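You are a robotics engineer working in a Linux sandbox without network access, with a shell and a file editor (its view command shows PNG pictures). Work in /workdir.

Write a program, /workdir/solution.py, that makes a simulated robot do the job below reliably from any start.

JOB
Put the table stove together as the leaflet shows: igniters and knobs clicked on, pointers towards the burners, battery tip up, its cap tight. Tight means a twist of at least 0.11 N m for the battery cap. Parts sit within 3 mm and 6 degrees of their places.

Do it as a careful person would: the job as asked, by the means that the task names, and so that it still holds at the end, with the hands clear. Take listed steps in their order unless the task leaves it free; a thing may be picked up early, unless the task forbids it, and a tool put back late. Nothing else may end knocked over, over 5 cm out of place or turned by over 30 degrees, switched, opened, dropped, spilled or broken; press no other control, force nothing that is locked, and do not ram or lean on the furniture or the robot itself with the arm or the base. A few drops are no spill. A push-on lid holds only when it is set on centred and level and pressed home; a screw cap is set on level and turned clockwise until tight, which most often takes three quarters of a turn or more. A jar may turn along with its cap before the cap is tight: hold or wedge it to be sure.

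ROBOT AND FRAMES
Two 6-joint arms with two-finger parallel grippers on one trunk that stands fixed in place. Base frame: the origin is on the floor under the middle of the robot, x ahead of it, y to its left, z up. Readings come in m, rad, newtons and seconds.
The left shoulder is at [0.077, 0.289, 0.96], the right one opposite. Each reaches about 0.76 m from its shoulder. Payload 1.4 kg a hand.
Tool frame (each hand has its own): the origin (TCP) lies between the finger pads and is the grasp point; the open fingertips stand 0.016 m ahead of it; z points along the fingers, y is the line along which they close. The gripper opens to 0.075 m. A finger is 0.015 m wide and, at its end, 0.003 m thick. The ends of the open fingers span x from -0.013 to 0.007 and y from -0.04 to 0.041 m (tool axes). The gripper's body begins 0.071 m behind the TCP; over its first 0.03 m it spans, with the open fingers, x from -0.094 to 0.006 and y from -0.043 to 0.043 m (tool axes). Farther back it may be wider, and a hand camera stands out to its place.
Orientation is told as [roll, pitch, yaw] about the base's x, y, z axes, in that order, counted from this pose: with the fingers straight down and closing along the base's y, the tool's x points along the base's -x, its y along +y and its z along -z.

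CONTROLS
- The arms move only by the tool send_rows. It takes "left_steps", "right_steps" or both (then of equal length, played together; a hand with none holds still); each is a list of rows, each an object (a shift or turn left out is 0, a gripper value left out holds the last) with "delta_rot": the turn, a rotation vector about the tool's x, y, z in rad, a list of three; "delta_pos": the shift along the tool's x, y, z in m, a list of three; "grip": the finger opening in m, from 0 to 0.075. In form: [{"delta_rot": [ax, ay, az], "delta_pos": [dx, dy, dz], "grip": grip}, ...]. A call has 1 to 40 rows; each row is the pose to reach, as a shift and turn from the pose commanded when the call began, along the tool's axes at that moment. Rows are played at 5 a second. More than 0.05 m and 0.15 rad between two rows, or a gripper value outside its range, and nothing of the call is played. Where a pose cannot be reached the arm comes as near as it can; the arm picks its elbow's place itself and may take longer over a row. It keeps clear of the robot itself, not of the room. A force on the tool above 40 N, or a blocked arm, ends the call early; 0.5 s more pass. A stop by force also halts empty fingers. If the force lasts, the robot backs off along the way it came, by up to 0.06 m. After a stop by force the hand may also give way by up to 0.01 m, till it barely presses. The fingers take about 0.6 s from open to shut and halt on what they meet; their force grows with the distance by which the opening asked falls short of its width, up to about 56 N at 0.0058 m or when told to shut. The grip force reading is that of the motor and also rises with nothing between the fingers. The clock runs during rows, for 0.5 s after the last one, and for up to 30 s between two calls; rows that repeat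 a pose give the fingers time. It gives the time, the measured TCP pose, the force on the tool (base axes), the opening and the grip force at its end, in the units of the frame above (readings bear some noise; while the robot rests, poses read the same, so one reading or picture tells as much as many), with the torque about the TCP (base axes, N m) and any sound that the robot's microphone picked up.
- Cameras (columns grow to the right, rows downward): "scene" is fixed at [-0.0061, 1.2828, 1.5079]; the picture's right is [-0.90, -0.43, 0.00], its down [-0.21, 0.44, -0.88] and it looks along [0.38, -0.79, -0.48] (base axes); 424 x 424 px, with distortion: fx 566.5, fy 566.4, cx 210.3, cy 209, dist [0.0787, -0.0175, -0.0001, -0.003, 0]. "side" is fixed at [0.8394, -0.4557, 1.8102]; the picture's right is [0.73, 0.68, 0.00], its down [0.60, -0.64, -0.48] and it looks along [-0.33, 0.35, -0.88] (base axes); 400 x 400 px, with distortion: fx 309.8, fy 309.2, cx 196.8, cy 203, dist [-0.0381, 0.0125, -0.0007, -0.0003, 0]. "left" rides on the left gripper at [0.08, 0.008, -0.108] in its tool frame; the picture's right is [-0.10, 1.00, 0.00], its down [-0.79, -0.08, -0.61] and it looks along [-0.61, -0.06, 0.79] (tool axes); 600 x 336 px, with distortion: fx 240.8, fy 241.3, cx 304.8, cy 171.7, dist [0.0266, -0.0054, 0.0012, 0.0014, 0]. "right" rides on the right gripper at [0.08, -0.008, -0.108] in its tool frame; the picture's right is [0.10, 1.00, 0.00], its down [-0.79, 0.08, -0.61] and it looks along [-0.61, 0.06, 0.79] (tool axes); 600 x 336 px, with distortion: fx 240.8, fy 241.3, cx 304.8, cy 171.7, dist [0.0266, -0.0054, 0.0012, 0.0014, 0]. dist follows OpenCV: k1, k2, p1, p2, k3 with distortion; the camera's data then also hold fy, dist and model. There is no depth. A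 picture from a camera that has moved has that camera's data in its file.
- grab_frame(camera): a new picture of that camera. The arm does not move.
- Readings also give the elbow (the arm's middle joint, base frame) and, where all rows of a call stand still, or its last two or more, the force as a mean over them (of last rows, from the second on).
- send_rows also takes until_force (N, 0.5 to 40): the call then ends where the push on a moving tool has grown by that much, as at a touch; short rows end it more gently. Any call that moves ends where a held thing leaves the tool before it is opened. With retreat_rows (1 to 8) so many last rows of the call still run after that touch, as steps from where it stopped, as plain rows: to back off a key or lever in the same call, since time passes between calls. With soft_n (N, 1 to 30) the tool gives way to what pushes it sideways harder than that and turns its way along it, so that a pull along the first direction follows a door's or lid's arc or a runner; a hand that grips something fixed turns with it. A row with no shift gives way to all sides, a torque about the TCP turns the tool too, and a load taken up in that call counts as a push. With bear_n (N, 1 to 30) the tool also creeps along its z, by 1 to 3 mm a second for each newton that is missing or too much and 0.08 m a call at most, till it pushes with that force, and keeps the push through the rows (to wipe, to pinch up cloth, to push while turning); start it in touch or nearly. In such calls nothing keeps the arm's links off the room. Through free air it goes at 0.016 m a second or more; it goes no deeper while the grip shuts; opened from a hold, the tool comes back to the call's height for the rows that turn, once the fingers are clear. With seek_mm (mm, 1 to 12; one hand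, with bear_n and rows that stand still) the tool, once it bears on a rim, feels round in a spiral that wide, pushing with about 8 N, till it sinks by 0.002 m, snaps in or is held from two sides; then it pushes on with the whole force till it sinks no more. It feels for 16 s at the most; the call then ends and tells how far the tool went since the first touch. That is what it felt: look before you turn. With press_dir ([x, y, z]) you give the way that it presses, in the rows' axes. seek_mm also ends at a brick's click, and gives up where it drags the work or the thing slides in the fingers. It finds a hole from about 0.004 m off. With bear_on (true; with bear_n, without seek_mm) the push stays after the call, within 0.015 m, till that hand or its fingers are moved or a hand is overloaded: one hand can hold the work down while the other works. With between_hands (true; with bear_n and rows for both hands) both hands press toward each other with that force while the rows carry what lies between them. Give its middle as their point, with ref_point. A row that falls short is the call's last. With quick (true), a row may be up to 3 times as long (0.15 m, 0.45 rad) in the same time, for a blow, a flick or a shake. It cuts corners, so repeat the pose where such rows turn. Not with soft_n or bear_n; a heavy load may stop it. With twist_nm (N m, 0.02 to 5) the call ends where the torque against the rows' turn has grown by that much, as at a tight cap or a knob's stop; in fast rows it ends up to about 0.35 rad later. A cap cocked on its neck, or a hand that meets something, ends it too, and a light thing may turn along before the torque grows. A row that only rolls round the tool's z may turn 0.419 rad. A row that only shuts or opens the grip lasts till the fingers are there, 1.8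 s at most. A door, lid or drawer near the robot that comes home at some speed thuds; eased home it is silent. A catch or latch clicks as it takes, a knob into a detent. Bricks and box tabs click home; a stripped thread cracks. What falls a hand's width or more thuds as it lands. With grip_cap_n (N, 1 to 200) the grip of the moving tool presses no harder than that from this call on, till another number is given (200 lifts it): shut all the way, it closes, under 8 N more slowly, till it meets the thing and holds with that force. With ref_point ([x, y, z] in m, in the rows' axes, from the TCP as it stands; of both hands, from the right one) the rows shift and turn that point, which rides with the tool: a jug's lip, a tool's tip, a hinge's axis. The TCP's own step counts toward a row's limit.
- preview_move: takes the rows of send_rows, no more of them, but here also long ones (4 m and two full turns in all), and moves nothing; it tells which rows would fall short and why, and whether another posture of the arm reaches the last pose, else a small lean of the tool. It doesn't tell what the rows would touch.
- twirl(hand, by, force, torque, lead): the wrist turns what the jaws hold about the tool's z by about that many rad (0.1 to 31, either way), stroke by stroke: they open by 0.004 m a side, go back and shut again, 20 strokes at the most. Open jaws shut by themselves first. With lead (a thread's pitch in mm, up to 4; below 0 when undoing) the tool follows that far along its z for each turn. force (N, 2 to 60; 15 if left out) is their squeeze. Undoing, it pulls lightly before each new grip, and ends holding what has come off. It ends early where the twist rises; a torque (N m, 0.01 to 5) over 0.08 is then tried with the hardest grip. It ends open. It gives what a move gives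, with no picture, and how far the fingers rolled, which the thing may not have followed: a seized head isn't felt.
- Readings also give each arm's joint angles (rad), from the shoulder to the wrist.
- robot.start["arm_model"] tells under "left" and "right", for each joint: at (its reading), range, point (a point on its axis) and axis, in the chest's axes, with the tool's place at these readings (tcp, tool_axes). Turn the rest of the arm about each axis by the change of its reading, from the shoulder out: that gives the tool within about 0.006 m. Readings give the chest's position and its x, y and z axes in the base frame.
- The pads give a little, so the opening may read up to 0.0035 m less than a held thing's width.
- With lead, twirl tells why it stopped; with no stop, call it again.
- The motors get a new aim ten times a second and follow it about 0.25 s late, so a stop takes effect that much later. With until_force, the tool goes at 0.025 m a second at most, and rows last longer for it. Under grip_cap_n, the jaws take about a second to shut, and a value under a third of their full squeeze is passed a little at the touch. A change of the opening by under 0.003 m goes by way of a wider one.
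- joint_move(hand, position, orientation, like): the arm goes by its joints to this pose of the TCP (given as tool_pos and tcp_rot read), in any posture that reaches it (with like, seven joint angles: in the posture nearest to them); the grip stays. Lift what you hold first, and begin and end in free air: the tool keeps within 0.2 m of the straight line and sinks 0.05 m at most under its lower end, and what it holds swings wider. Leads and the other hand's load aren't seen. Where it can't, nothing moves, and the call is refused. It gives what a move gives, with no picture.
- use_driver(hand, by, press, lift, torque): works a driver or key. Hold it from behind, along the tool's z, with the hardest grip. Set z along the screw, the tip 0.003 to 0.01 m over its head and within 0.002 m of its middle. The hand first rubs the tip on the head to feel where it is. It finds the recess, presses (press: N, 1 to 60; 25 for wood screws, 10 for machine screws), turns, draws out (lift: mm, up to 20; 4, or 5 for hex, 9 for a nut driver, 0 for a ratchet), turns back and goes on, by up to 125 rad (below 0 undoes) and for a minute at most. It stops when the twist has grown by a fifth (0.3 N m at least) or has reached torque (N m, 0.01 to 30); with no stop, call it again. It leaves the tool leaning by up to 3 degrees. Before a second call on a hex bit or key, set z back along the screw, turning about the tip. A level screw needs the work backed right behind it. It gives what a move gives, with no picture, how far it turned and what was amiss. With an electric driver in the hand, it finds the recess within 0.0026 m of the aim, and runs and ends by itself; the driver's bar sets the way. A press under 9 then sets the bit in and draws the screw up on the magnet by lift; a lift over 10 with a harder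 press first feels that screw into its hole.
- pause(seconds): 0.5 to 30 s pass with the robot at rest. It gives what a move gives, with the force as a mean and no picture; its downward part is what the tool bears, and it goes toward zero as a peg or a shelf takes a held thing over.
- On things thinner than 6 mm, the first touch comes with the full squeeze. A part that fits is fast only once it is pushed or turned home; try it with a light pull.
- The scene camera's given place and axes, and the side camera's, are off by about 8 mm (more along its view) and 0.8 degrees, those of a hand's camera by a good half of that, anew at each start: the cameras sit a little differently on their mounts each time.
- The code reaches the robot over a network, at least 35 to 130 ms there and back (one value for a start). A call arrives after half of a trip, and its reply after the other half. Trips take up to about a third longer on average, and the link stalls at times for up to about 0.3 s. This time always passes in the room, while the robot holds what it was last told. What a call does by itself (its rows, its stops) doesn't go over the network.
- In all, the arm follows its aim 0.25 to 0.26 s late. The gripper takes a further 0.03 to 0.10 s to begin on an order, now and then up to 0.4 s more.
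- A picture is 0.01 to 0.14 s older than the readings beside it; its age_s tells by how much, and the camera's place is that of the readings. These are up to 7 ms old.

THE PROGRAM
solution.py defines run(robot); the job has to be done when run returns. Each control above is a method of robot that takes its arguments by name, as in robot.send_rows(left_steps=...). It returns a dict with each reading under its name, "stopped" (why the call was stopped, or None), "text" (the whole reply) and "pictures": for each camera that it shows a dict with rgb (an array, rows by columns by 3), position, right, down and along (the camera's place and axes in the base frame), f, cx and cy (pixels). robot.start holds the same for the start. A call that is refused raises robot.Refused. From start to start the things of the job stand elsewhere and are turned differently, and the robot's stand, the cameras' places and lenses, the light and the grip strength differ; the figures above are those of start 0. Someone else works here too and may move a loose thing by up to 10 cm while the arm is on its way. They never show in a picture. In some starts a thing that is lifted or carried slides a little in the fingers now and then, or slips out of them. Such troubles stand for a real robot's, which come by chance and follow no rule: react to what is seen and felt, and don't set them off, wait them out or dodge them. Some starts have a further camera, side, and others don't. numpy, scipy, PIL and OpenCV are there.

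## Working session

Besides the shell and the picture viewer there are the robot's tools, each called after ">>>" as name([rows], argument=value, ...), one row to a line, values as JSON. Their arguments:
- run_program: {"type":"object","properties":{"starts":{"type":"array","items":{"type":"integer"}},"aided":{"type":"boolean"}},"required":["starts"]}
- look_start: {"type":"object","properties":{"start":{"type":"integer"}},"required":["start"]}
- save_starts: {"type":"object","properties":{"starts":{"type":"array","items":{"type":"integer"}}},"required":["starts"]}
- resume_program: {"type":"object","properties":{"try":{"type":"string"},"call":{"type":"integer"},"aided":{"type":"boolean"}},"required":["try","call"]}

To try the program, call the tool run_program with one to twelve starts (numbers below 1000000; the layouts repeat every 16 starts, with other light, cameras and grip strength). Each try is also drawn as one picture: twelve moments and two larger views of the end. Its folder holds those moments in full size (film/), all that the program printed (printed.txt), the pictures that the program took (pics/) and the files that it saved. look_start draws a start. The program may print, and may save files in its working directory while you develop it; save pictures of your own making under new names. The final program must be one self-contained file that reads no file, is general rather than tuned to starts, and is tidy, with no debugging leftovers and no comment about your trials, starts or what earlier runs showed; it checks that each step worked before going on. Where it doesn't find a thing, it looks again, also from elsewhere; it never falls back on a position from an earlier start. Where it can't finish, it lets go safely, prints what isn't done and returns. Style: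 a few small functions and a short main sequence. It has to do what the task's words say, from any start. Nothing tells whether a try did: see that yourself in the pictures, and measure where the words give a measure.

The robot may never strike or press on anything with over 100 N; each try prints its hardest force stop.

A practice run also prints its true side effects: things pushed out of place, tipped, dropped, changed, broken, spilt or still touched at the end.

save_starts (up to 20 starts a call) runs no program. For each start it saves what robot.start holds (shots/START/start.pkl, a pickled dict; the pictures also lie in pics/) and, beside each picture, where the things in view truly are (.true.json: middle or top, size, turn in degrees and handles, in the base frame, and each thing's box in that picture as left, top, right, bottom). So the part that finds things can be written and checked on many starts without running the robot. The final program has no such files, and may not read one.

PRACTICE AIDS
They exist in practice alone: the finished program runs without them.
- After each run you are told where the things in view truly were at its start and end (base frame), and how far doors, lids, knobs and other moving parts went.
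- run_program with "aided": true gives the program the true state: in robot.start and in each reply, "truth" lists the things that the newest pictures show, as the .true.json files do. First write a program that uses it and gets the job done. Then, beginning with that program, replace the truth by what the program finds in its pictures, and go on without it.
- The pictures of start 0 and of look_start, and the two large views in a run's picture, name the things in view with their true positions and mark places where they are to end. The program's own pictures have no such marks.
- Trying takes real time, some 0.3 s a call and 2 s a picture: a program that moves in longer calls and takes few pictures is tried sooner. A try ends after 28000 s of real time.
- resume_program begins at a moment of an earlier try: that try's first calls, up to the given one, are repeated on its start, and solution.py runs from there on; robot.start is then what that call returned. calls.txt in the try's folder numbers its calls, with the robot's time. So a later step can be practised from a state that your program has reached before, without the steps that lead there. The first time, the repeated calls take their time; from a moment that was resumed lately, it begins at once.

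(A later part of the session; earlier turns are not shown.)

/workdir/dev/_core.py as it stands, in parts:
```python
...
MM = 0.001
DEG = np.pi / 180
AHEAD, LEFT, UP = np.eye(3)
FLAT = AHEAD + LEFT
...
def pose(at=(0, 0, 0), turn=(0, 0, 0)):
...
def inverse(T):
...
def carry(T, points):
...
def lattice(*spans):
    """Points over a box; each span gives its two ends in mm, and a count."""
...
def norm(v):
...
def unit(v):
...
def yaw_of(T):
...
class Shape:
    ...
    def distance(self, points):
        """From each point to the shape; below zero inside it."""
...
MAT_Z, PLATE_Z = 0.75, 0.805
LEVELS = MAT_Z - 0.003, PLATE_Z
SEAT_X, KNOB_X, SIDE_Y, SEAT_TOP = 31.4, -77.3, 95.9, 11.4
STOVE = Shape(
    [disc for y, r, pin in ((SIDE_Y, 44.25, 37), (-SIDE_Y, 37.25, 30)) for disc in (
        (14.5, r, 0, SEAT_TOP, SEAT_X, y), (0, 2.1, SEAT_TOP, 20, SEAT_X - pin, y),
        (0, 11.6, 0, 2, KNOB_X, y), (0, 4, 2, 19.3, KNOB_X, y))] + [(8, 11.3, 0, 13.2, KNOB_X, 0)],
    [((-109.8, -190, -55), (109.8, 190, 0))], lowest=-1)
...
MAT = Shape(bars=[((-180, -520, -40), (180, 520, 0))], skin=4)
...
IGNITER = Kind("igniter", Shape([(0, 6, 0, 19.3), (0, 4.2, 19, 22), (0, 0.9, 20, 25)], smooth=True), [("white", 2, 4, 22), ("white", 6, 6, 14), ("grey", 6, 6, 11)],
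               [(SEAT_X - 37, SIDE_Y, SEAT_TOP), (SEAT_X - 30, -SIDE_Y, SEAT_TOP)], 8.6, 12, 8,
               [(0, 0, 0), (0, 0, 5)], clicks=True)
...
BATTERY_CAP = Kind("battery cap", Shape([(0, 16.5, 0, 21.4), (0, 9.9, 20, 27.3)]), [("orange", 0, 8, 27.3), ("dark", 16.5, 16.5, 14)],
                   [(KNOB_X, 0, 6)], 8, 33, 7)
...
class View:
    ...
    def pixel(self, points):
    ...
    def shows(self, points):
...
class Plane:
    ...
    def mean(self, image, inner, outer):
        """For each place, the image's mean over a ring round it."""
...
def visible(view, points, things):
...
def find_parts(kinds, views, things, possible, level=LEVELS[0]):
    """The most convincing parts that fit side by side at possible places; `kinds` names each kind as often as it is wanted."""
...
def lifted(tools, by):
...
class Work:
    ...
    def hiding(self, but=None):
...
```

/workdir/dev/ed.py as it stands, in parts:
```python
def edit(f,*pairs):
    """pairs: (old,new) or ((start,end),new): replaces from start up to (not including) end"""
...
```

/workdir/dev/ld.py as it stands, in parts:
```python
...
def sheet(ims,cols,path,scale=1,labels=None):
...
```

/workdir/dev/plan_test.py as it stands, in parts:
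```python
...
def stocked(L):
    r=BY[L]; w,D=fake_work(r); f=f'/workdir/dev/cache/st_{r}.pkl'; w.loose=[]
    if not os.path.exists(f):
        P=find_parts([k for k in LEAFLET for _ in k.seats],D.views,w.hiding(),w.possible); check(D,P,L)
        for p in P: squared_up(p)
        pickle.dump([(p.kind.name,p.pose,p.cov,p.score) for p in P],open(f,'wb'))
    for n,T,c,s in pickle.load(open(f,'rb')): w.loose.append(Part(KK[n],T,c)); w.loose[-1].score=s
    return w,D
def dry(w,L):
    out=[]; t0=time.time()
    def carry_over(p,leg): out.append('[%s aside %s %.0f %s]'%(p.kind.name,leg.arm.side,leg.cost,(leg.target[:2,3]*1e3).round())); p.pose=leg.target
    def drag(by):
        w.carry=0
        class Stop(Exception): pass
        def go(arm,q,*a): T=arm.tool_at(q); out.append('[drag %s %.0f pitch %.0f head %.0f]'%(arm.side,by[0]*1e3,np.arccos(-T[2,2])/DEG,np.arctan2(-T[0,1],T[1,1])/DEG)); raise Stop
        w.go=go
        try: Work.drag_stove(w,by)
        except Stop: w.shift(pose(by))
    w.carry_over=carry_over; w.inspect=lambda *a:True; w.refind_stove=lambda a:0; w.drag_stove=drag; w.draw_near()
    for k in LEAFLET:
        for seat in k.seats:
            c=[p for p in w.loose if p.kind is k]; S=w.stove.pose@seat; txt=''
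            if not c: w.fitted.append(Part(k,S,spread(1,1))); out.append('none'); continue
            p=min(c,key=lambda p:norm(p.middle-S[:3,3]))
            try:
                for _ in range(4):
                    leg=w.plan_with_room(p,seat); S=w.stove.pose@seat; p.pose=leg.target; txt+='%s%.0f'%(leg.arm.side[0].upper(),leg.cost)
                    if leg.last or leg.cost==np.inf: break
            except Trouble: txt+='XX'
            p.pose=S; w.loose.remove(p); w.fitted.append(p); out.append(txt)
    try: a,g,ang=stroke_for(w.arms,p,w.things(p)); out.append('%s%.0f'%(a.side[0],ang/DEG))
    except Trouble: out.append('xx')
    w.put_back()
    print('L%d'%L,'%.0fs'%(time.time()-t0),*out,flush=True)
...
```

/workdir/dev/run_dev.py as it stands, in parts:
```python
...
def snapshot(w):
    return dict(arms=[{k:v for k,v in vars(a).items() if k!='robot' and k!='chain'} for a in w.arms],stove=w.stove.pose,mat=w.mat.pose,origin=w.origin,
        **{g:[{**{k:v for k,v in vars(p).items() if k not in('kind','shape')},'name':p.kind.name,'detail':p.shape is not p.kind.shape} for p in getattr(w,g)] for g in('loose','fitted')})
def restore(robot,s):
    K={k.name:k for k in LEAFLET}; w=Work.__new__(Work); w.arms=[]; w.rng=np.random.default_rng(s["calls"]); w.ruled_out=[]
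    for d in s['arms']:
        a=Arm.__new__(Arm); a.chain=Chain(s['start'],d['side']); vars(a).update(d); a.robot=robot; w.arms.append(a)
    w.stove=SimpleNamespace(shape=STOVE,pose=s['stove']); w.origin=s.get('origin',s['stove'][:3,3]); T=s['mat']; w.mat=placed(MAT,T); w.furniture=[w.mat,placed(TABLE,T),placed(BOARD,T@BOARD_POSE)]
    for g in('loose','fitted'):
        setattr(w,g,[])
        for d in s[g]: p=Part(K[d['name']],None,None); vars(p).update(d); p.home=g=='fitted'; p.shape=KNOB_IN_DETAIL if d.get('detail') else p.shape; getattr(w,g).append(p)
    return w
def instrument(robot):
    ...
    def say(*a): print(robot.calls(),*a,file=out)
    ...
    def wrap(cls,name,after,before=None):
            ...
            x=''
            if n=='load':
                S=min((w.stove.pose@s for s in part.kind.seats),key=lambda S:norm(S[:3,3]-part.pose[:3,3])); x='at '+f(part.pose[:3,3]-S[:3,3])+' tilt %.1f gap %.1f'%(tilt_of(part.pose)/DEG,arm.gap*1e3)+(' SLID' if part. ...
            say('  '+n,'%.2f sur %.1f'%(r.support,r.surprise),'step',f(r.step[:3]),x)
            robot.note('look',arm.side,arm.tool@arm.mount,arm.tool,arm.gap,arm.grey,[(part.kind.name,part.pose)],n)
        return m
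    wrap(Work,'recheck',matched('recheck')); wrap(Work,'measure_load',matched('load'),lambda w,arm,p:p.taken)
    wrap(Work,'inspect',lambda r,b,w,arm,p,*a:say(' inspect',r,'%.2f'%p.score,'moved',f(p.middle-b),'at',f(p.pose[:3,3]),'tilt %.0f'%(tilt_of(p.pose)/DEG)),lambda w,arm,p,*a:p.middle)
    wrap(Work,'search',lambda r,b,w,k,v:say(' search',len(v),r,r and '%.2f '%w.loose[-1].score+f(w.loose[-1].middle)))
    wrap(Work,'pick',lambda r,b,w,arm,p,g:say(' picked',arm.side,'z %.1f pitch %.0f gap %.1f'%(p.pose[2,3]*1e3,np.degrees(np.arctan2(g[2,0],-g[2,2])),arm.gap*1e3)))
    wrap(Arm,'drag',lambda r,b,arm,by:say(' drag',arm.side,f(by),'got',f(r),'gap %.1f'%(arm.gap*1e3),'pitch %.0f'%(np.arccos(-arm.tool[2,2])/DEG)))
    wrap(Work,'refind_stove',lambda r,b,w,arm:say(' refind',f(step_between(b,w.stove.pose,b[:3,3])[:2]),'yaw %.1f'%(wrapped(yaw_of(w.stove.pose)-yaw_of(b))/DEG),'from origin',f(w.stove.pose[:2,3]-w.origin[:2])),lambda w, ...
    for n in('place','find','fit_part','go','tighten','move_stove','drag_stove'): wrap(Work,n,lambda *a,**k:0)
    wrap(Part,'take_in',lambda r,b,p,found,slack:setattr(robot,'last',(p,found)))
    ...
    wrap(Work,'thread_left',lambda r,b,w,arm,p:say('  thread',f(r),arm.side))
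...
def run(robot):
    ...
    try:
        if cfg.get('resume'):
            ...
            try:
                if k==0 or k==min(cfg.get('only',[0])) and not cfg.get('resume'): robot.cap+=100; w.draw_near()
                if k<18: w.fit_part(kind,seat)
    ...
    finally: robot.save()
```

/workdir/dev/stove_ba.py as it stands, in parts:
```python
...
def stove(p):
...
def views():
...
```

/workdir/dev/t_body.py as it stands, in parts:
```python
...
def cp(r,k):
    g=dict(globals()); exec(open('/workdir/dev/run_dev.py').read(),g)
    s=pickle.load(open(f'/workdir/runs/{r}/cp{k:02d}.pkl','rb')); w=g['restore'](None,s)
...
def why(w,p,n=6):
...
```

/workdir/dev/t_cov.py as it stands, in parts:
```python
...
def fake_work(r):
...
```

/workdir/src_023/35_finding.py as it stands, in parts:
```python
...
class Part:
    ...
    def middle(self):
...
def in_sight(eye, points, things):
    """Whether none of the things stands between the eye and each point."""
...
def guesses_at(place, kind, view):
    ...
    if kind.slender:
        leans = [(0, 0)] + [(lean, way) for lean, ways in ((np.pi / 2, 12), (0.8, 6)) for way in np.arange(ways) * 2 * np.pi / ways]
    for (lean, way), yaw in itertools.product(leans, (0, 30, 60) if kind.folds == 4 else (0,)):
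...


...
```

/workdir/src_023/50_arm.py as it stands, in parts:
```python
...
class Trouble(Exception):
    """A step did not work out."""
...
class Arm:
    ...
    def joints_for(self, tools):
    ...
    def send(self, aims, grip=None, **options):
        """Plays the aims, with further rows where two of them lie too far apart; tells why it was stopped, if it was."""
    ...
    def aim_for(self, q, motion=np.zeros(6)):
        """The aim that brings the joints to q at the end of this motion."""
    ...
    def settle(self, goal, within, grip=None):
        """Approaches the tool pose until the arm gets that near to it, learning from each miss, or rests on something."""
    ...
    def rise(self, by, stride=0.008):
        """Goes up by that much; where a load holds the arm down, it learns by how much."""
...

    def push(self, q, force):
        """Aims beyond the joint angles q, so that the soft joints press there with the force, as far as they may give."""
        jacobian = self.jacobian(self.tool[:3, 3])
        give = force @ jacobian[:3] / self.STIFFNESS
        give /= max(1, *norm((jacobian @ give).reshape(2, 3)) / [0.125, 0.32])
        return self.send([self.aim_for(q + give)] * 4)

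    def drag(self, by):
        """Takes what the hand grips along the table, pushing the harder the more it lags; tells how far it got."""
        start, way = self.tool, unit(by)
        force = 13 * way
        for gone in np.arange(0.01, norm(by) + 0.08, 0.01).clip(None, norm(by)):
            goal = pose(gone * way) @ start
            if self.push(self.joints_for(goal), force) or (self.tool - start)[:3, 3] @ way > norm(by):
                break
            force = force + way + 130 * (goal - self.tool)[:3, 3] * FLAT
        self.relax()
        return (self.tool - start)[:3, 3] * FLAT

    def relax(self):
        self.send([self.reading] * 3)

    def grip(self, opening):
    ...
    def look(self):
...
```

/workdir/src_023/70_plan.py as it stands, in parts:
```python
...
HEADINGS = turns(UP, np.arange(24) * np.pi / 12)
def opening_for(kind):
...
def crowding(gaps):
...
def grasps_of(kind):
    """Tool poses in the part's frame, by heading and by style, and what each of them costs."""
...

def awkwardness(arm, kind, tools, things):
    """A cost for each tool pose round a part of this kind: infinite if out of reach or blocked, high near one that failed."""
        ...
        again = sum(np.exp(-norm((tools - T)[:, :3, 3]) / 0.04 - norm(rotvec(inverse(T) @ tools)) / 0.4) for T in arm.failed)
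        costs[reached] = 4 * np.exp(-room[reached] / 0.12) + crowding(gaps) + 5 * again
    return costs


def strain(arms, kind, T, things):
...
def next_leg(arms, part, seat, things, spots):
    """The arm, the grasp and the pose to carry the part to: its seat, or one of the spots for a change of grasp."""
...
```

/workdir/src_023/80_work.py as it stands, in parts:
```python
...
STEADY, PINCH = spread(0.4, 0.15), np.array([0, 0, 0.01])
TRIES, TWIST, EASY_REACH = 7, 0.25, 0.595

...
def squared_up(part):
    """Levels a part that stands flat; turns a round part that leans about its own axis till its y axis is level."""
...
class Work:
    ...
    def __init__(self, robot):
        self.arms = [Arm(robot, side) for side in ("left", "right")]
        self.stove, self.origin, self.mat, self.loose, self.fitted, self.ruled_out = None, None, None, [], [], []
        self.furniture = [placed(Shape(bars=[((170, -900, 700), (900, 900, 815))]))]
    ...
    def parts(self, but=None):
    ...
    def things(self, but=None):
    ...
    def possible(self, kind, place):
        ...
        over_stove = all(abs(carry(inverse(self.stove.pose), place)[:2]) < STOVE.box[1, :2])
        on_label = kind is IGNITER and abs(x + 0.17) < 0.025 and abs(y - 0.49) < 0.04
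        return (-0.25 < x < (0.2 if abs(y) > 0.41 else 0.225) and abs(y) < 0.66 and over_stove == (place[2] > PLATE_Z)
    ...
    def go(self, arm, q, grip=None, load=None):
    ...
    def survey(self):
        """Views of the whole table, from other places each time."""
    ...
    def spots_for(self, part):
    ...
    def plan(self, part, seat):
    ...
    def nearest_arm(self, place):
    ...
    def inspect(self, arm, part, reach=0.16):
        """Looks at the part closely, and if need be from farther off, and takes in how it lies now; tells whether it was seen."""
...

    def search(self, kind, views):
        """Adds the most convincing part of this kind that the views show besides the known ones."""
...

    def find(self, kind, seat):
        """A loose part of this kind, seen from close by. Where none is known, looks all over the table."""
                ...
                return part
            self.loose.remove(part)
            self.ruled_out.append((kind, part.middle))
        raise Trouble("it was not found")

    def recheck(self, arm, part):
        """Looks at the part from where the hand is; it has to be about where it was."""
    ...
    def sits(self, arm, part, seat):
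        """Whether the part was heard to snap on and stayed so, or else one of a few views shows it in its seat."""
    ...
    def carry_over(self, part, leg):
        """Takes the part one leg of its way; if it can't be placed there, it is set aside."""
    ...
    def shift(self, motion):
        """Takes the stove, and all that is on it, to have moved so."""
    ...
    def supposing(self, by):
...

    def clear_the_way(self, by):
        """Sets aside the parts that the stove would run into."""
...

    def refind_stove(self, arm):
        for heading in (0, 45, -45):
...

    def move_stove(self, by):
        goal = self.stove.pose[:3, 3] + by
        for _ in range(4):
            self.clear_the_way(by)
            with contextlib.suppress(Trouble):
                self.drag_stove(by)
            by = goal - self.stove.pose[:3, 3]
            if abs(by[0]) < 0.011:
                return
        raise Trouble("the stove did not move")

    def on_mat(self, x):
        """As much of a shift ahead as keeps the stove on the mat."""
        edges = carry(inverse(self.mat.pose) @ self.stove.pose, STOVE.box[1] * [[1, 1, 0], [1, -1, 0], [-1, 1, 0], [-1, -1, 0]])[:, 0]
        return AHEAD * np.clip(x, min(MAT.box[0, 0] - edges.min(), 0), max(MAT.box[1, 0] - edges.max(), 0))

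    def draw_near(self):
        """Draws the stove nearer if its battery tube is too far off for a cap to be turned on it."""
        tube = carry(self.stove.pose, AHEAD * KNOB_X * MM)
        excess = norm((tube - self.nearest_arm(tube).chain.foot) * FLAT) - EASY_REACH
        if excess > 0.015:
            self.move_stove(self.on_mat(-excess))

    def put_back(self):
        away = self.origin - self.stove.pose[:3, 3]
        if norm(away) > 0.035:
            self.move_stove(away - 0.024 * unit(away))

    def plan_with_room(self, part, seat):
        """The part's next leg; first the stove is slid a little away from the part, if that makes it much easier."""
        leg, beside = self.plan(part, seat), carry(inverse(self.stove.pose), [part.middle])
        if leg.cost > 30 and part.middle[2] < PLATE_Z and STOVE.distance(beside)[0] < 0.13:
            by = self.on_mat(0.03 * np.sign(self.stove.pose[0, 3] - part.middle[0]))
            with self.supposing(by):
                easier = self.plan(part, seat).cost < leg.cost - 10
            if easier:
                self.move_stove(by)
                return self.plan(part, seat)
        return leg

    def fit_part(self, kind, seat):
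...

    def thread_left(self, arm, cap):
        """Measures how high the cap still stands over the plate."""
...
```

View /workdir/v/a.png

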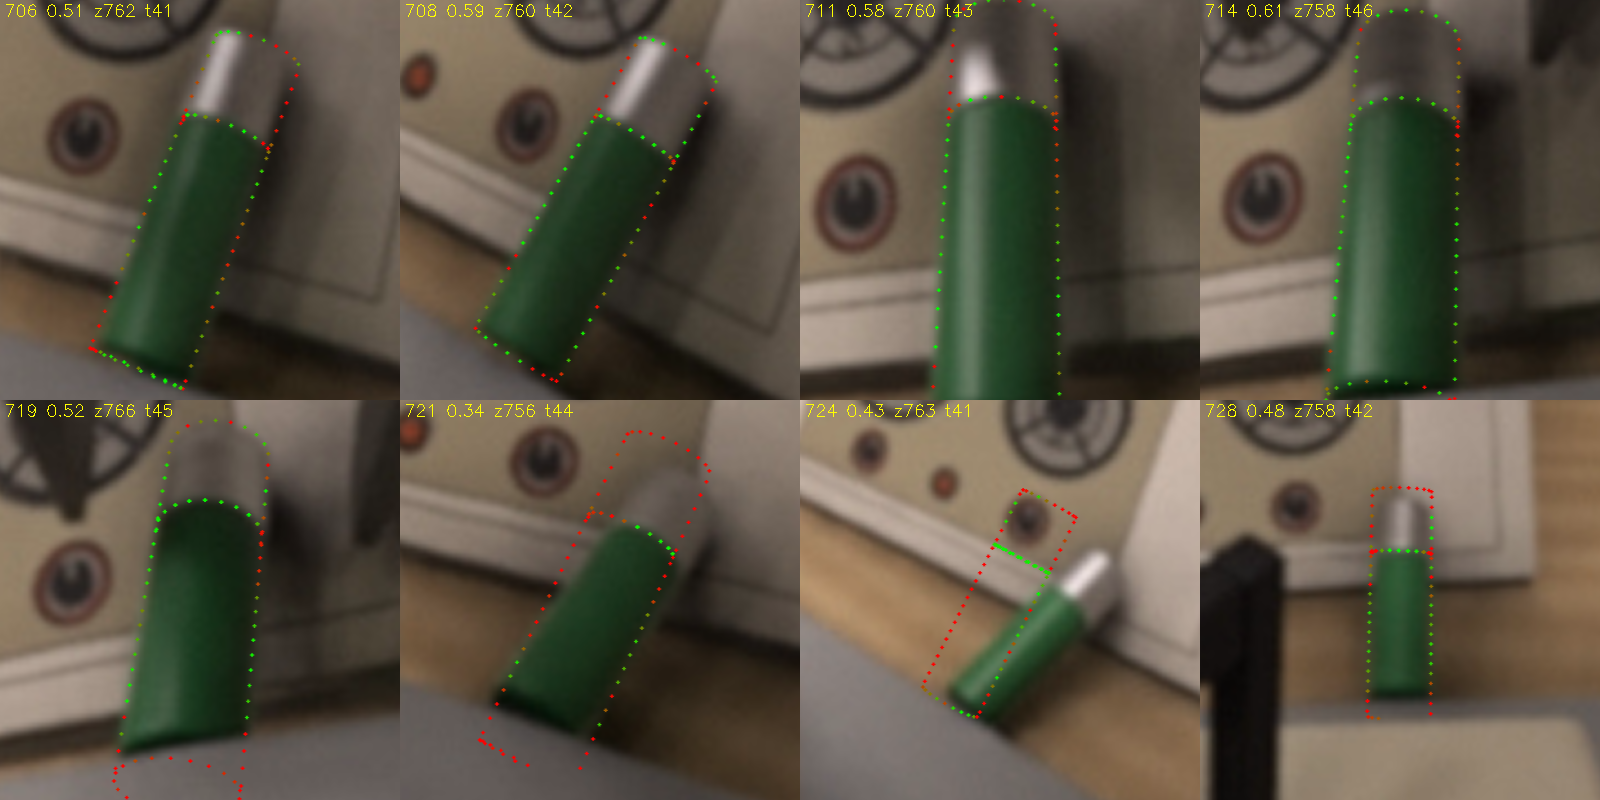

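```bash
cd /workdir
cat > /tmp/e1.py <<'E'
import sys; sys.path.insert(0,'/workdir/dev')
from ed import edit
edit('src/35_finding.py',("((np.pi / 2, 12), (0.8, 6))","((np.pi / 2, 12), (1.15, 6), (0.8, 6))"))
edit('src/50_arm.py',
 (("    def push(self, q, force):","    def relax(self):"),'''    def push(self, q, force):
        """Aims beyond the joint angles q, so that the soft joints press there with the force, as far as they may give."""
        jacobian = self.jacobian(self.tool[:3, 3])
        give = force @ jacobian[:3] / self.STIFFNESS
        give /= max(1, *norm((jacobian @ give).reshape(2, 3)) / [0.125, 0.32])
        return self.send([self.aim_for(q + give)] * 4)

    def drag(self, by):
        """Takes what the hand grips along the table, pushing the harder the more it lags; tells how far it got."""
        start, way = self.tool, unit(by)
        force, lift = 12 * way, 0.5 * max(-way @ start[:3, 2], 0)
        for _ in range(int(norm(by) / 0.008) + 10):
            gone = (self.tool - start)[:3, 3] @ way
            goal = pose((gone + max(0.01, 0.002 * norm(force) - 0.03)) * way) @ start
            if gone > norm(by) - 0.004 or self.push(self.joints_for(goal), force + lift * norm(force) * UP):
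                break
            force = force + 200 * (pose((gone + 0.009) * way) @ start - self.tool)[:3, 3] * FLAT
        self.relax()
        return (self.tool - start)[:3, 3] * FLAT

'''))
edit('src/70_plan.py',
 ("def awkwardness(arm, kind, tools, things):",'''def blindness(arm, tools, things):
    """For each tool pose, how much of the view to the fingertips is blocked by tall parts."""
    eyes, tall = (lifted(tools, 0.012) @ arm.mount)[:, :3, 3], [part for part in things if isinstance(part, Part) and part.shape.top > 0.05]
    spots = carry(tools, lattice((-10, 20, 3), (-15, 15, 3), (20, 20, 1))).swapaxes(0, 1)
    return 1 - np.mean([in_sight(eyes, spot, tall) for spot in spots], axis=0)


def awkwardness(arm, kind, tools, things):'''),
 ("crowding(gaps) + 5 * again","crowding(gaps) + 15 * blindness(arm, tools, things) + 5 * again"))
edit('src/80_work.py',
 ("TRIES, TWIST, EASY_REACH = 7,","TRIES, TWIST, EASY_REACH = 12,"),
 ("self.stove, self.origin, self.mat, self.loose, self.fitted, self.ruled_out = None, None, None, [], [], []",
  "self.stove, self.origin, self.stand, self.mat = None, None, None, None\n        self.loose, self.fitted, self.ruled_out = [], [], []"),
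 ("abs(x + 0.17) < 0.025 and abs(y - 0.49) < 0.04","abs(x + 0.17) < 0.025 and abs(y - 0.453) < 0.078"),
 ("""            self.loose.remove(part)
            self.ruled_out.append((kind, part.middle))
        raise Trouble("it was not found")""","""            self.rule_out(part)
        raise Trouble("it was not found")"""),
 ("    def find(self, kind, seat):",'''    def rule_out(self, part):
        self.loose.remove(part)
        self.ruled_out.append((part.kind, part.middle))

    def find(self, kind, seat):'''),
 (("    def clear_the_way(self, by):","    def refind_stove(self, arm):"),'''    def room_left(self, by, part, T):
        """How far the stove, slid by that much, would keep from the part at the pose T."""
        return min(STOVE.distance(carry(inverse(pose(share * by) @ self.stove.pose) @ T, part.shape.points)).min() for share in (0.5, 1))

    def in_the_way(self, by):
        return [part for part in self.loose if part.middle[2] < PLATE_Z
                and self.room_left(by, part, part.pose) < min(self.room_left(0 * by, part, part.pose), 0.008)]

    def clear_the_way(self, by):
        """Sets aside the parts that the stove would run into."""
        for _ in range(TRIES):
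            part = next(iter(self.in_the_way(by)), None)
            if part is None:
                return
            if not self.inspect(self.nearest_arm(part.middle), part):
                self.loose.remove(part)
                continue
            spot = max(self.spots_for(part), key=lambda T: min(self.room_left(by, part, T), 0.09))
            leg = next_leg(self.arms, part, spot, self.things(part), list)
            leg.last = False
            with contextlib.suppress(Trouble):
                self.carry_over(part, leg)
        raise Trouble("parts lie in the stove's way")

    def drag_stove(self, by):
        """Grips the battery tube, or the cap on it, and slides the stove over the mat. Fingers that point along the way give least."""
        cap = next((part for part in self.fitted if part.kind is BATTERY_CAP), None)
        handle, grasps = self.stove.pose @ pose([KNOB_X * MM, 0, 0.002 if cap else -0.002]), grasps_of(BATTERY_CAP)[0]
        costs = strain(self.arms, BATTERY_CAP, handle, self.things(cap)) - 15 * ((handle @ grasps)[..., :3, 2] @ unit(by)) ** 2
        with self.supposing(by):
            costs += strain(self.arms, BATTERY_CAP, pose(by) @ handle, self.things(cap))
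        if costs.min() == np.inf:
            raise Trouble("no grasp can move the stove")
        side, heading, way = np.unravel_index(np.argmin(costs), costs.shape)
        arm, tool = self.arms[side], handle @ grasps[heading, way]
        self.go(arm, arm.joints_for(lifted(tool, 0.045)), opening_for(BATTERY_CAP))
        for height in (0.025, 0.003, 0):
            self.look(arm)
            arm.settle(lifted(tool, height), 0.002 + height / 8)
        arm.grip(0)
        moved = arm.drag(by)
        self.shift(pose(moved))
        arm.grip(opening_for(BATTERY_CAP))
        arm.rise(0.04)
        arm.failed += [tool] * (norm(moved) < 0.008)
        self.refind_stove(arm)

'''),
 (("    def move_stove(self, by):","    def thread_left(self, arm, cap):"),'''    def move_stove(self, by):
        """Slides the stove by that much, or as nearly as three pulls get it."""
        goal, way = self.stove.pose[:3, 3] + by, unit(by)
        for _ in range(3):
            self.clear_the_way(by)
            with contextlib.suppress(Trouble):
                self.drag_stove(by)
            by = goal - self.stove.pose[:3, 3]
            if by @ way < 0.01:
                return

    def on_mat(self, by):
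        """As much of the shift as keeps the stove on the mat."""
        edges = carry(inverse(self.mat.pose) @ self.stove.pose, STOVE.box[1] * [[1, 1, 0], [1, -1, 0], [-1, 1, 0], [-1, -1, 0]])
        return by.clip(np.minimum(MAT.box[0] - edges.min(0), 0), np.maximum(MAT.box[1] - edges.max(0), 0))

    def draw_near(self):
        """Draws the stove nearer if its battery tube is too far off for a cap to be turned on it."""
        tube = carry(self.stove.pose, AHEAD * KNOB_X * MM)
        excess = norm((tube - self.nearest_arm(tube).chain.foot) * FLAT) - EASY_REACH
        if excess > 0.015:
            self.move_stove(self.on_mat(-excess * AHEAD))
        self.stand = self.stove.pose[:3, 3]

    def bring_near(self, place):
        away = place - self.stove.pose[:3, 3]
        if norm(away) > 0.04:
            self.move_stove(away - 0.022 * unit(away))

    def put_back(self):
        self.bring_near(self.origin)
        if norm(self.origin - self.stove.pose[:3, 3]) > 0.045:
            raise Trouble("it would not slide")

    def make_room(self, part):
        """Slides the stove out of the way if that makes the part much easier to take."""
        def cost(by):
            with self.supposing(by):
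                return (strain(self.arms, part.kind, part.pose, self.things(part)) + grasps_of(part.kind)[1]).min()

        now = cost(np.zeros(3))
        if now > 18 and part.middle[2] < PLATE_Z:
            shifts = [self.on_mat(size * heading[:3, 0]) for size in (0.035, 0.07, 0.11) for heading in HEADINGS[::3]]
            costs = [cost(by) + 130 * norm(by) + 5 * len(self.in_the_way(by)) for by in shifts]
            if min(costs) < now - 4:
                self.move_stove(shifts[np.argmin(costs)])

    def fit_part(self, kind, seat):
        """Brings a part of this kind to the seat, over as many legs and tries as it takes."""
        trouble = Trouble("it could not be brought to its place")
        for arm in self.arms:
            arm.failed = []
        for _ in range(TRIES):
            part = self.find(kind, seat)
            try:
                self.make_room(part)
                leg = self.plan(part, seat)
                self.carry_over(part, leg)
                if leg.last and not self.sits(leg.arm, part, leg.target):
                    raise Trouble("it does not sit right")
            except Trouble as latest:
                trouble, part.troubles = latest, part.troubles + 1
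                if part.troubles >= 4 and part.familiar < 1:
                    self.rule_out(part)
                continue
            if leg.last:
                part.pose, part.home = leg.target, True
                self.loose.remove(part)
                self.fitted.append(part)
                return self.bring_near(self.stand)
        raise trouble

'''))
edit('dev/plan_test.py',("leg=w.plan_with_room(p,seat);","c0=(strain(w.arms,k,p.pose,w.things(p))+grasps_of(k)[1]).min(); txt+='(%.0f)'%c0*(c0>14); w.make_room(p); leg=w.plan(p,seat);"),
 ("w.fitted.append(p); out.append(txt)","w.fitted.append(p); out.append(txt); w.bring_near(w.stand)"),
 ("[drag %s %.0f pitch %.0f head %.0f]'%(arm.side,by[0]*1e3,","[drag %s %.0f,%.0f pitch %.0f head %.0f]'%(arm.side,by[0]*1e3,by[1]*1e3,"))
edit('dev/run_dev.py',("origin=w.origin,","origin=w.origin,stand=w.stand,"),("T=s['mat'];","w.stand=s['stand'] if s.get('stand') is not None else s['stove'][:3,3]; T=s['mat'];"),
 ("if k==0 or k==min(cfg.get('only',[0])) and not cfg.get('resume'): robot.cap+=100; w.draw_near()","if k==0 or k==min(cfg.get('only',[0])) and not cfg.get('resume'): robot.cap+=100; w.draw_near()"))
E
python /tmp/e1.py; cat dev/ed.py; cd dev; (python plan_test.py 0 1 2 3 4 5 6 7 > /tmp/p1.txt 2>&1 &) ; sleep 4; timeout 550 python plan_test.py 11 8 9 10 12 13 14 15 2>&1 | tail -12; cat /tmp/p1.txt
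```

```text
def edit(f,*pairs):
    """pairs: (old,new) or ((start,end),new): replaces from start up to (not including) end"""
    f='/workdir/'+f; s=open(f).read()
    for a,b in pairs:
        if isinstance(a,tuple):
            assert s.count(a[0])==1,(f,a,s.count(a[0])); i=s.index(a[0]); j=s.index(a[1],i+1) if a[1] else len(s); s=s[:i]+b+s[j:]
        else:
            assert s.count(a)==1,(f,a,s.count(a)); s=s.replace(a,b)
    open(f,'w').write(s)
Traceback (most recent call last):
  File "/workdir/dev/plan_test.py", line 39, in <module>
    for L in map(int,sys.argv[1:]): dry(stocked(L)[0],L)
                                    ~~~^^^^^^^^^^^^^^^^^
  File "/workdir/dev/plan_test.py", line 30, in dry
    c0=(strain(w.arms,k,p.pose,w.things(p))+grasps_of(k)[1]).min(); txt+='(%.0f)'%c0*(c0>14); w.make_room(p); leg=w.plan(p,seat); S=w.stove.pose@seat; p.pose=leg.target; txt+='%s%.0f'%(leg.arm.side[0].upper(),leg.cost)
                                                                         ~~~~~~~~~~~^^~~~~~~
TypeError: can't multiply sequence by non-int of type 'numpy.bool'
Traceback (most recent call last):
  File "/workdir/dev/plan_test.py", line 39, in <module>
    for L in map(int,sys.argv[1:]): dry(stocked(L)[0],L)
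                                    ~~~^^^^^^^^^^^^^^^^^
  File "/workdir/dev/plan_test.py", line 30, in dry
    c0=(strain(w.arms,k,p.pose,w.things(p))+grasps_of(k)[1]).min(); txt+='(%.0f)'%c0*(c0>14); w.make_room(p); leg=w.plan(p,seat); S=w.stove.pose@seat; p.pose=leg.target; txt+='%s%.0f'%(leg.arm.side[0].upper(),leg.cost)
                                                                         ~~~~~~~~~~~^^~~~~~~
TypeError: can't multiply sequence by non-int of type 'numpy.bool'
```

```bash
cd /workdir/dev; sed -i "s/%c0\*(c0>14)/%c0*int(c0>14)/" plan_test.py; (python plan_test.py 0 1 2 3 4 5 6 7 > /tmp/p1.txt 2>&1 &) ; sleep 4; timeout 550 python plan_test.py 11 8 9 10 12 13 14 15 2>&1 | tail -12; cat /tmp/p1.txt
```

```text
L11 39s [battery cap aside left 2 [486. 215.]] [drag right -88,-0 pitch 52 head -3] L7 R8 R4 L3 L3 R2 L5 R3 L10 R7 L2 R2 R3 R4 R7R2 L10L4 R3 R3 r75 [drag right 66,0 pitch 47 head -3]
L8 24s L6 R7 L2 R3 L2 R4 L3 L4 L7 R7 L1 R1 L3 R4 L1 R1 L2 L1 l135
L9 54s L6 R8 L2 (38)L46R3 L2 R2 L3 R4 L7 R7 L1 R1 L4 R2 L2 L2 L2 L1 l135
L10 92s L6 R7 R2 [drag left 35,0 pitch 57 head -26] (inf)L14R1 R2 R2 L3 R4 L8 R5 L0 R0 L5 R3 R2 L13R1 R2 (23)R24 r135
L12 31s L5 R8 L3 R1 R2 R2 L4 R2 L9 R5 L1 R0 L5 R2 L2 R1 R2 R11 r135
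L13 30s L6 R7 L2 L2 L2 R2 L4 R3 L6 R7 L0 R0 L3 R3 L5 L4 L2 L1 l135
L14 50s L6 R10 L12 L5 L2 R2 L4 R3 L10 R8 L1 R2 L4 R3 L1 R1 R2 R2 r120
L15 31s L5 R6 L2 R2 L2 R2 L3 R2 L7 R5 L0 R0 L3 R3 L3 L3 R2 R1 r135
L0 41s L8 R6 L3 R3 L2 R2 L3 R3 L7 R8 L1 R1 L3 R4 L1 R2 L11L2 L2 l120
L1 16s L6 R10 L3 R4 L3 R3 L4 R3 L7 R8 L2 R2 L4 R5 L1 R2 L2 L2 l135
L2 63s L7 R6 [drag right 35,0 pitch 58 head -1] (inf)L17L2 R2 L2 R3 L3 R3 L7 R7 L0 R0 L3 R3 L1 R1 R2 R2 r135
L3 36s L7 R6 [igniter aside right 2 [ 351. -269.]] [drag right -35,0 pitch 58 head 1] (19)R5 R1 R5 R2 L3 R2 L6 R6 L0 R0 L4 R3 L1 R1 R2 L3 l135
L4 49s L7 R6 L2 R3 L2 R2 L6 R3 L8 R8 L0 R1 R3 R3 L2 R1 R15L2 R1 r135
L5 75s L6 R6 R9L2 L14R2 L2 R2 L4 R3 L8 R8 L1 R1 L3 L5 L2 R4 R2 R2 r135
L6 30s L7 R7 L7 R6 L2 R2 L3 R5 L6 R7 L0 R0 R4 L3 L3 R5 L2 L1 l135
L7 28s L6 R6 L2 R2 L2 R2 L4 R3 L7 R6 L1 R0 L4 R3 L2 R1 R2 R1 r135
```

```bash
cd /workdir; python - <<'E'
import sys; sys.path.insert(0,'/workdir/dev')
from ed import edit
edit('src/80_work.py',("if now > 18 and","if now > 14 and"),("+ 5 * len(self.in_the_way(by))","+ 10 * len(self.in_the_way(by))"),("if min(costs) < now - 4:","if min(costs) < now:"))
E
cd dev; cat t_cov.py | head -30; cat t_find.py | head -30; ls ../runs | awk -F'start' '{ if ($2%16==5 || $2%16==9) print }'
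```

```text
from mos import *
import run_dev
def fake_work(r):
    g=dict(globals()); exec(open('/workdir/dev/run_dev.py').read(),g)
    s=pickle.load(open(f'/workdir/runs/{r}/cp00.pkl','rb')); D=surveyed(r)
    if s['mat'].shape!=(4,4): s['mat']=mat_under(D.stove,D.views).pose
    w=g['restore'](None,s)
    for a in w.arms: a.picture=s['start']['pictures'][a.side]; a.failed=[]
    return w,D
if __name__=='__main__':
  for r in (RUNS[0],RUNS[1],RUNS[9]):
    w,D=fake_work(r); w.loose=[]; w.furniture=[placed(Shape(bars=[((170, -900, 700), (900, 900, 815))])),w.furniture[2]]
    places = carry(w.mat.pose, lattice((-240, 240, 19), (-630, 630, 48), (12, 12, 1)))
    places[STOVE.distance(carry(inverse(w.stove.pose), places)) < 0, 2] = PLATE_Z + 0.025
    t=time.time(); C=covering_views(w.arms,places,w.stove,w.things(),w.rng); print(len(C),'%.1fs'%(time.time()-t))
    tot=0
    for a,q in C:
        a.q=q; v=a.view(OPEN); tot=tot+visible(v,places,[w.stove])*(norm(places-v.eye)<0.37)
    print('\n'.join(''.join(str(min(int(x),9)) for x in row[::-1]) for row in tot.reshape(48,19).T[::-2]))
from mos import *
def check(D,parts,L):
    T=[(t['name'],t['p']) for t in D.truth]; miss=[]; used=set()
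    for n,p in T:
        c=[q for q in parts if q.kind.name==n and norm((q.middle-p)[:2])<0.012]
        if c: used.add(id(c[0]))
        else: miss.append(n)
    low=sorted((q for q in parts if id(q) in used),key=lambda q:q.score)[:2]
    rest=['%s %.2f (%.0f,%.0f)%s'%(q.kind.name,q.score,*carry(inverse(D.M),q.middle)[:2]*1e3,' t%.0f'%(tilt_of(q.pose)/DEG) if tilt_of(q.pose)>.1 else '') for q in parts if id(q) not in used]
    print('L%d'%L,len(parts),'MISS' if miss else '',*miss,'| low',*['%s %.2f'%(q.kind.name[-9:],q.score) for q in low],'| other:',', '.join(rest),flush=True)
if __name__=='__main__':
    for r in [r for r in RUNS if r.startswith(sys.argv[1])][int(sys.argv[2])::int(sys.argv[3])]:
        D=surveyed(r); m=mat_under(D.stove,D.views)
        check(D,find_parts([k for k in LEAFLET for _ in k.seats],D.views,[D.stove,BODY,placed(BOARD,m.pose@BOARD_POSE)]),int(r[-4:])%16)
005_start5
006_start21
006_start25
014_start1013
016_start1029
016_start1033
020_start5
```

```bash
cd /workdir/dev; ls ../runs/020_start5 ../runs/020_start5/* | head -30; cat mos.py | head -30; cat > t_l5.py <<'E'
from t_body import *
ims=[];lab=[]
for r in ('016_start1029',):
    w,D=fake_work(r); w.loose=[]
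    print(w.stove.pose[:3,3],yaw_of(w.stove.pose)/DEG,w.mat.pose[:3,3],carry(D.M,[.722,-.098,.76]))
    P=carry(D.M,[.722,-.098,.762])
    for i,v in enumerate(D.views):
        if v.shows(P[None])[0] and norm(v.eye-P)<0.6:
            k=4; c=v.pixel(P); im=cv2.warpAffine(v.rgb,np.array([[-k,0,160+k*c[0]],[0,-k,160+k*c[1]]]),(320,320),flags=cv2.INTER_CUBIC)
            ims.append(im); lab.append('%d d%.0f v%d'%(i,norm(v.eye-P)*1e3,visible(v,P[None],w.hiding())[0]))
sheet(ims,5,'../v/a.png',1,lab)
E
python t_l5.py
```

```text
../runs/020_start5:
pics

../runs/020_start5/pics:
000_left.json
000_left.png
000_right.json
000_right.png
000_scene.json
000_scene.png
000_side.json
000_side.png
from sv2 import *
def mosaic(D,z=0.755,cell=0.0015):
    X,Y=np.arange(0.88,0.1,-cell),np.arange(0.75,-0.75,-cell); P=np.dstack([*np.meshgrid(X,Y,indexing='ij'),np.full((len(X),len(Y)),z)]).astype(np.float32)
    best=np.full(P.shape[:2],9.); im=np.zeros((*P.shape[:2],3),np.uint8); cnt=np.zeros(P.shape[:2])
    for v in D.views:
        ok=v.shows(P); d=np.where(ok,norm((P-v.eye)[...,:2]),9); m=d<best; best=np.minimum(best,d)
        im[m]=cv2.remap(v.rgb,v.pixel(P).astype(np.float32),None,cv2.INTER_LINEAR)[m]
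    return im
if __name__=='__main__':
    ims=[cv2.resize(mosaic(surveyed(r)),None,fx=0.8,fy=0.8,interpolation=cv2.INTER_AREA) for r in RUNS if int(r[-4:])%16 in map(int,sys.argv[1:])]
    sheet(ims,2,'v/a.png',1,sys.argv[1:])
[ 0.57 -0.04  0.81] -1.5312204900087774 [ 0.56 -0.03  0.75] [ 0.72 -0.12  0.76]
```

View /workdir/v/a.png

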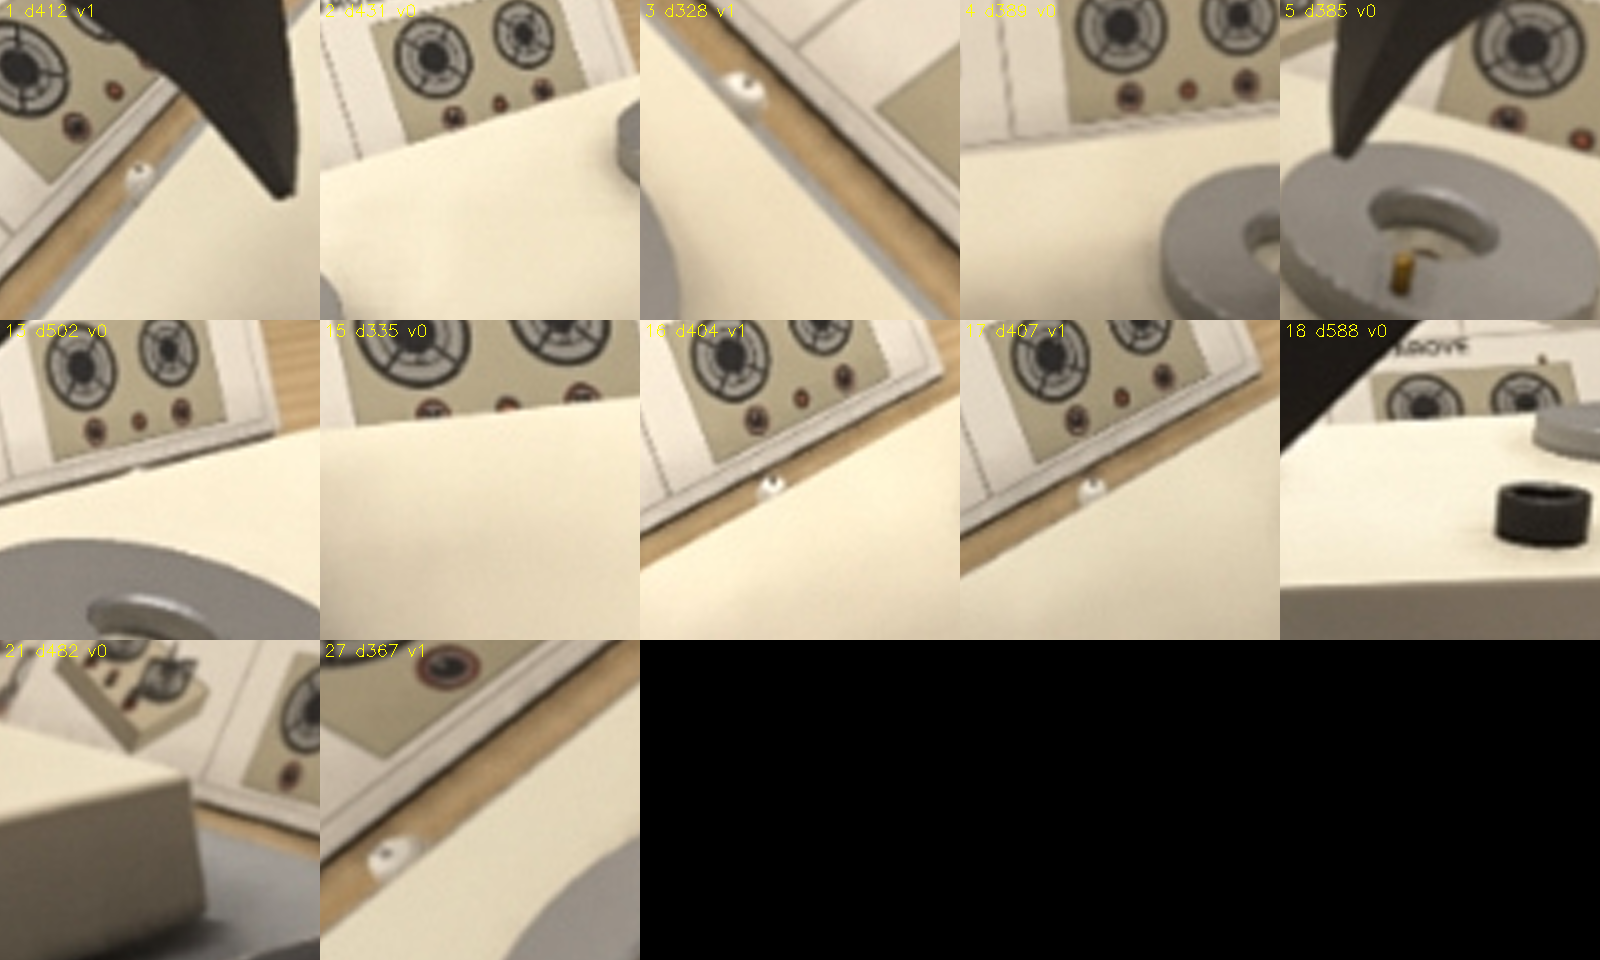

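```bash
cd /workdir/dev; cat > t_l5.py <<'E'
from t_body import *
w,D=stocked(5); P=carry(D.M,[.722,-.098,.762])
obs={1:(140,168),3:(748-640,84),16:(772-640,483-320),17:(1093-960,486-320),27:(385-320,854-640)}
from scipy.optimize import least_squares
f=lambda X:np.concatenate([D.views[i].pixel(X)-(D.views[i].pixel(P)-(np.array(u)-160)/4) for i,u in obs.items()])
r=least_squares(f,P,x_scale=.01); print(r.x,f(r.x).round(1),'true',carry(inverse(D.M),r.x),'mat',carry(inverse(w.mat.pose),r.x))
print([(p.kind.name[-9:],(p.middle[:2]*1e3).round().tolist(),round(p.score,2)) for p in w.loose])
ig=sorted([p for p in w.loose if p.kind is IGNITER],key=lambda p:p.score)[0]; ig.pose=pose([*r.x[:2],.75])
w.loose=[p for p in w.loose if 'spill' not in p.kind.name]
for by in ((0,0),(-87,0),(-100,0),(-110,0),(0,110),(0,130),(-78,78),(-87,100),(0,-150)):
    b=np.r_[by,0]*MM; way=[p.kind.name for p in w.in_the_way(b)]; keep=w.loose; w.loose=[ig]
    with w.supposing(b): print(by,(w.on_mat(b)*1e3).round(),way); why(w,ig,2)
    w.loose=keep
E
python t_l5.py
```

```text
[ 0.72 -0.1   0.77] [ 0.2 -0.3  0.3 -0.3 -0.2  0.1 -0.   0.6  0.1  0. ] true [ 0.72 -0.08  0.77] mat [ 0.17 -0.06  0.02]
[('urner cap', [433.0, 435.0], np.float64(0.87)), ('knob', [487.0, 205.0], np.float64(0.85)), ('n support', [631.0, -486.0], np.float64(0.82)), ('n support', [651.0, 476.0], np.float64(0.82)), ('lame ring', [524.0, 280.0], np.float64(0.8)), ('ob collar', [402.0, 346.0], np.float64(0.76)), ('ttery cap', [406.0, -6.0], np.float64(0.74)), ('lame ring', [370.0, -387.0], np.float64(0.7)), ('knob', [526.0, -490.0], np.float64(0.67)), ('pill ring', [661.0, 282.0], np.float64(0.67)), ('ob collar', [366.0, -205.0], np.float64(0.65)), ('pill ring', [650.0, -332.0], np.float64(0.65)), ('battery', [368.0, -99.0], np.float64(0.6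)), ('rner base', [366.0, 93.0], np.float64(0.57)), ('rner base', [508.0, -397.0], np.float64(0.54)), ('urner cap', [439.0, -518.0], np.float64(0.7)), ('igniter', [369.0, 285.0], np.float64(0.48)), ('igniter', [351.0, -83.0], np.float64(0.29))]
(0, 0) [0. 0. 0.] []
  left cost inf pitch -60 head -0 room -1.71 table -28.4 mat -11.8 board -6.3 truebody 50.0
  left cost inf pitch -70 head -0 room -1.86 table -26.1 board -17.2 mat -9.3 truebody 50.0
(-87, 0) [0. 0. 0.] ['battery cap', 'knob collar', 'battery', 'large burner base']
  right cost 18 pitch 55 head 45 room 0.13 stove -1.3 mat 2.4 table 12.4 truebody 50.0
  right cost inf pitch 28 head -15 room -0.20 mat 15.0 stove 17.0 table 25.0 truebody 50.0
(-100, 0) [0. 0. 0.] ['battery cap', 'knob collar', 'battery', 'large burner base']
  right cost 7 pitch 55 head 45 room 0.13 mat 2.4 stove 11.7 table 12.4 truebody 50.0
  right cost inf pitch 28 head -15 room -0.20 mat 15.0 stove 22.9 table 25.0 truebody 50.0
(-110, 0) [0. 0. 0.] ['battery cap', 'knob collar', 'battery', 'large burner base']
  right cost 7 pitch 55 head 45 room 0.13 mat 2.4 table 12.4 stove 21.7 truebody 50.0
  right cost 12 pitch 50 head 30 room 0.13 stove 0.1 mat 10.0 table 20.0 truebody 50.0
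(0, 110) [  0. 110.   0.] ['knob', 'large flame ring']
  left cost inf pitch -60 head -0 room -1.71 table -28.4 mat -11.8 board -6.3 truebody 50.0
  left cost inf pitch -70 head -0 room -1.86 table -26.1 board -17.2 mat -9.3 truebody 50.0
(0, 130) [  0. 130.   0.] ['knob', 'large flame ring']
  right cost 15 pitch 55 head 45 room 0.13 stove -0.6 mat 2.4 table 12.4 truebody 50.0
  right cost inf pitch 28 head -15 room -0.20 stove 9.3 mat 15.0 table 25.0 truebody 50.0
(-78, 78) [-4. 78.  0.] ['knob', 'battery cap', 'battery', 'large burner base']
  right cost 7 pitch 55 head 45 room 0.13 mat 2.4 table 12.4 stove 26.9 truebody 50.0
  right cost inf pitch 28 head -15 room -0.20 mat 15.0 stove 16.5 table 25.0 truebody 50.0
(-87, 100) [  0. 100.   0.] ['knob', 'large flame ring', 'battery cap', 'battery', 'large burner base']
  right cost 3 pitch 52 head 30 room 0.29 mat 9.4 stove 18.5 table 19.4 truebody 50.0
  right cost 4 pitch 50 head 30 room 0.13 mat 10.0 stove 18.2 table 20.0 truebody 50.0
(0, -150) [   0. -150.    0.] ['small burner base']
  left cost inf pitch -60 head -0 room -1.71 table -28.4 mat -11.8 board -6.3 truebody 50.0
  left cost inf pitch -70 head -0 room -1.86 table -26.1 board -17.2 mat -9.3 truebody 50.0
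```

```bash
cd /workdir; python - <<'E'
import sys; sys.path.insert(0,'/workdir/dev')
from ed import edit
edit('src/80_work.py',
 (("    def search(self, kind, views):","    def recheck(self, arm, part):"),'''    def search(self, kind):
        """Looks all over the table for a further part of this kind; the second time also behind the stove, by drawing it near."""
        self.searches += 1
        if self.searches > 8:
            raise Trouble("it was not found")
        if self.searches == 2 and self.stove.pose[0, 3] > 0.51:
            self.move_stove(self.on_mat((0.47 - self.stove.pose[0, 3]) * AHEAD))
        views = self.survey()
        found = [part for level in LEVELS for part in find_parts([kind], views, self.hiding(), self.possible, level)]
        if found:
            self.loose.append(max(found, key=lambda part: part.score))
            squared_up(self.loose[-1])
        else:
            self.ruled_out = []

    def rule_out(self, part):
        self.loose.remove(part)
        self.ruled_out.append((part.kind, part.middle))

    def find(self, kind, seat):
        """A loose part of this kind, seen from close by."""
        while True:
            parts = [part for part in self.loose if part.kind is kind]
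            for part in sorted(parts, key=lambda part: norm(part.middle - carry(self.stove.pose, seat[:3, 3]))):
                leg = self.plan(part, seat)
                if self.inspect(leg.arm if leg.cost < np.inf else self.nearest_arm(part.middle), part):
                    return part
                self.rule_out(part)
            self.search(kind)

'''),
 ("self.loose, self.fitted, self.ruled_out = [], [], []","self.loose, self.fitted, self.ruled_out, self.searches = [], [], [], 0"),
 ('''        trouble = Trouble("it could not be brought to its place")
''','''        trouble, self.searches = Trouble("it could not be brought to its place"), 0
'''),
 ("for size in (0.035, 0.07, 0.11)","for size in (0.035, 0.07, 0.11, 0.15)"))
edit('dev/run_dev.py',("""wrap(Work,'search',lambda r,b,w,k,v:say(' search',len(v),r,r and '%.2f '%w.loose[-1].score+f(w.loose[-1].middle)))""",
 """wrap(Work,'search',lambda r,b,w,k:say(' search',w.searches,[('%.2f '%p.score+f(p.middle)) for p in w.loose if p.kind is k]))
    wrap(Work,'clear_the_way',lambda r,b,w,by:say(' way clear',f(by)))"""))
E
cat > dev/cfg.json <<'E'
{"1124":{"only":[10,11,16,17,18],"cap":350},"1130":{"only":[2,3,10,11,17,18]},"1122":{"only":[2,3]},"1125":{"only":[1,2,3],"cap":800},"1131":{"cap":300}}
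E
python dev/build.py dev/logw.py dev/run_dev.py; cd dev; timeout 300 python plan_test.py 4 3
```

```text
L4 50s L7 R6 L2 R3 L2 R2 L6 R3 L8 R8 L0 R1 R3 R3 L2 R1 R15L2 R1 r135
L3 37s L7 R6 [igniter aside right 2 [ 351. -269.]] [drag right -35,0 pitch 58 head 1] (19)R5 R1 R5 R2 L3 R2 L6 R6 L0 R0 L4 R3 L1 R1 R2 L3 l135
```

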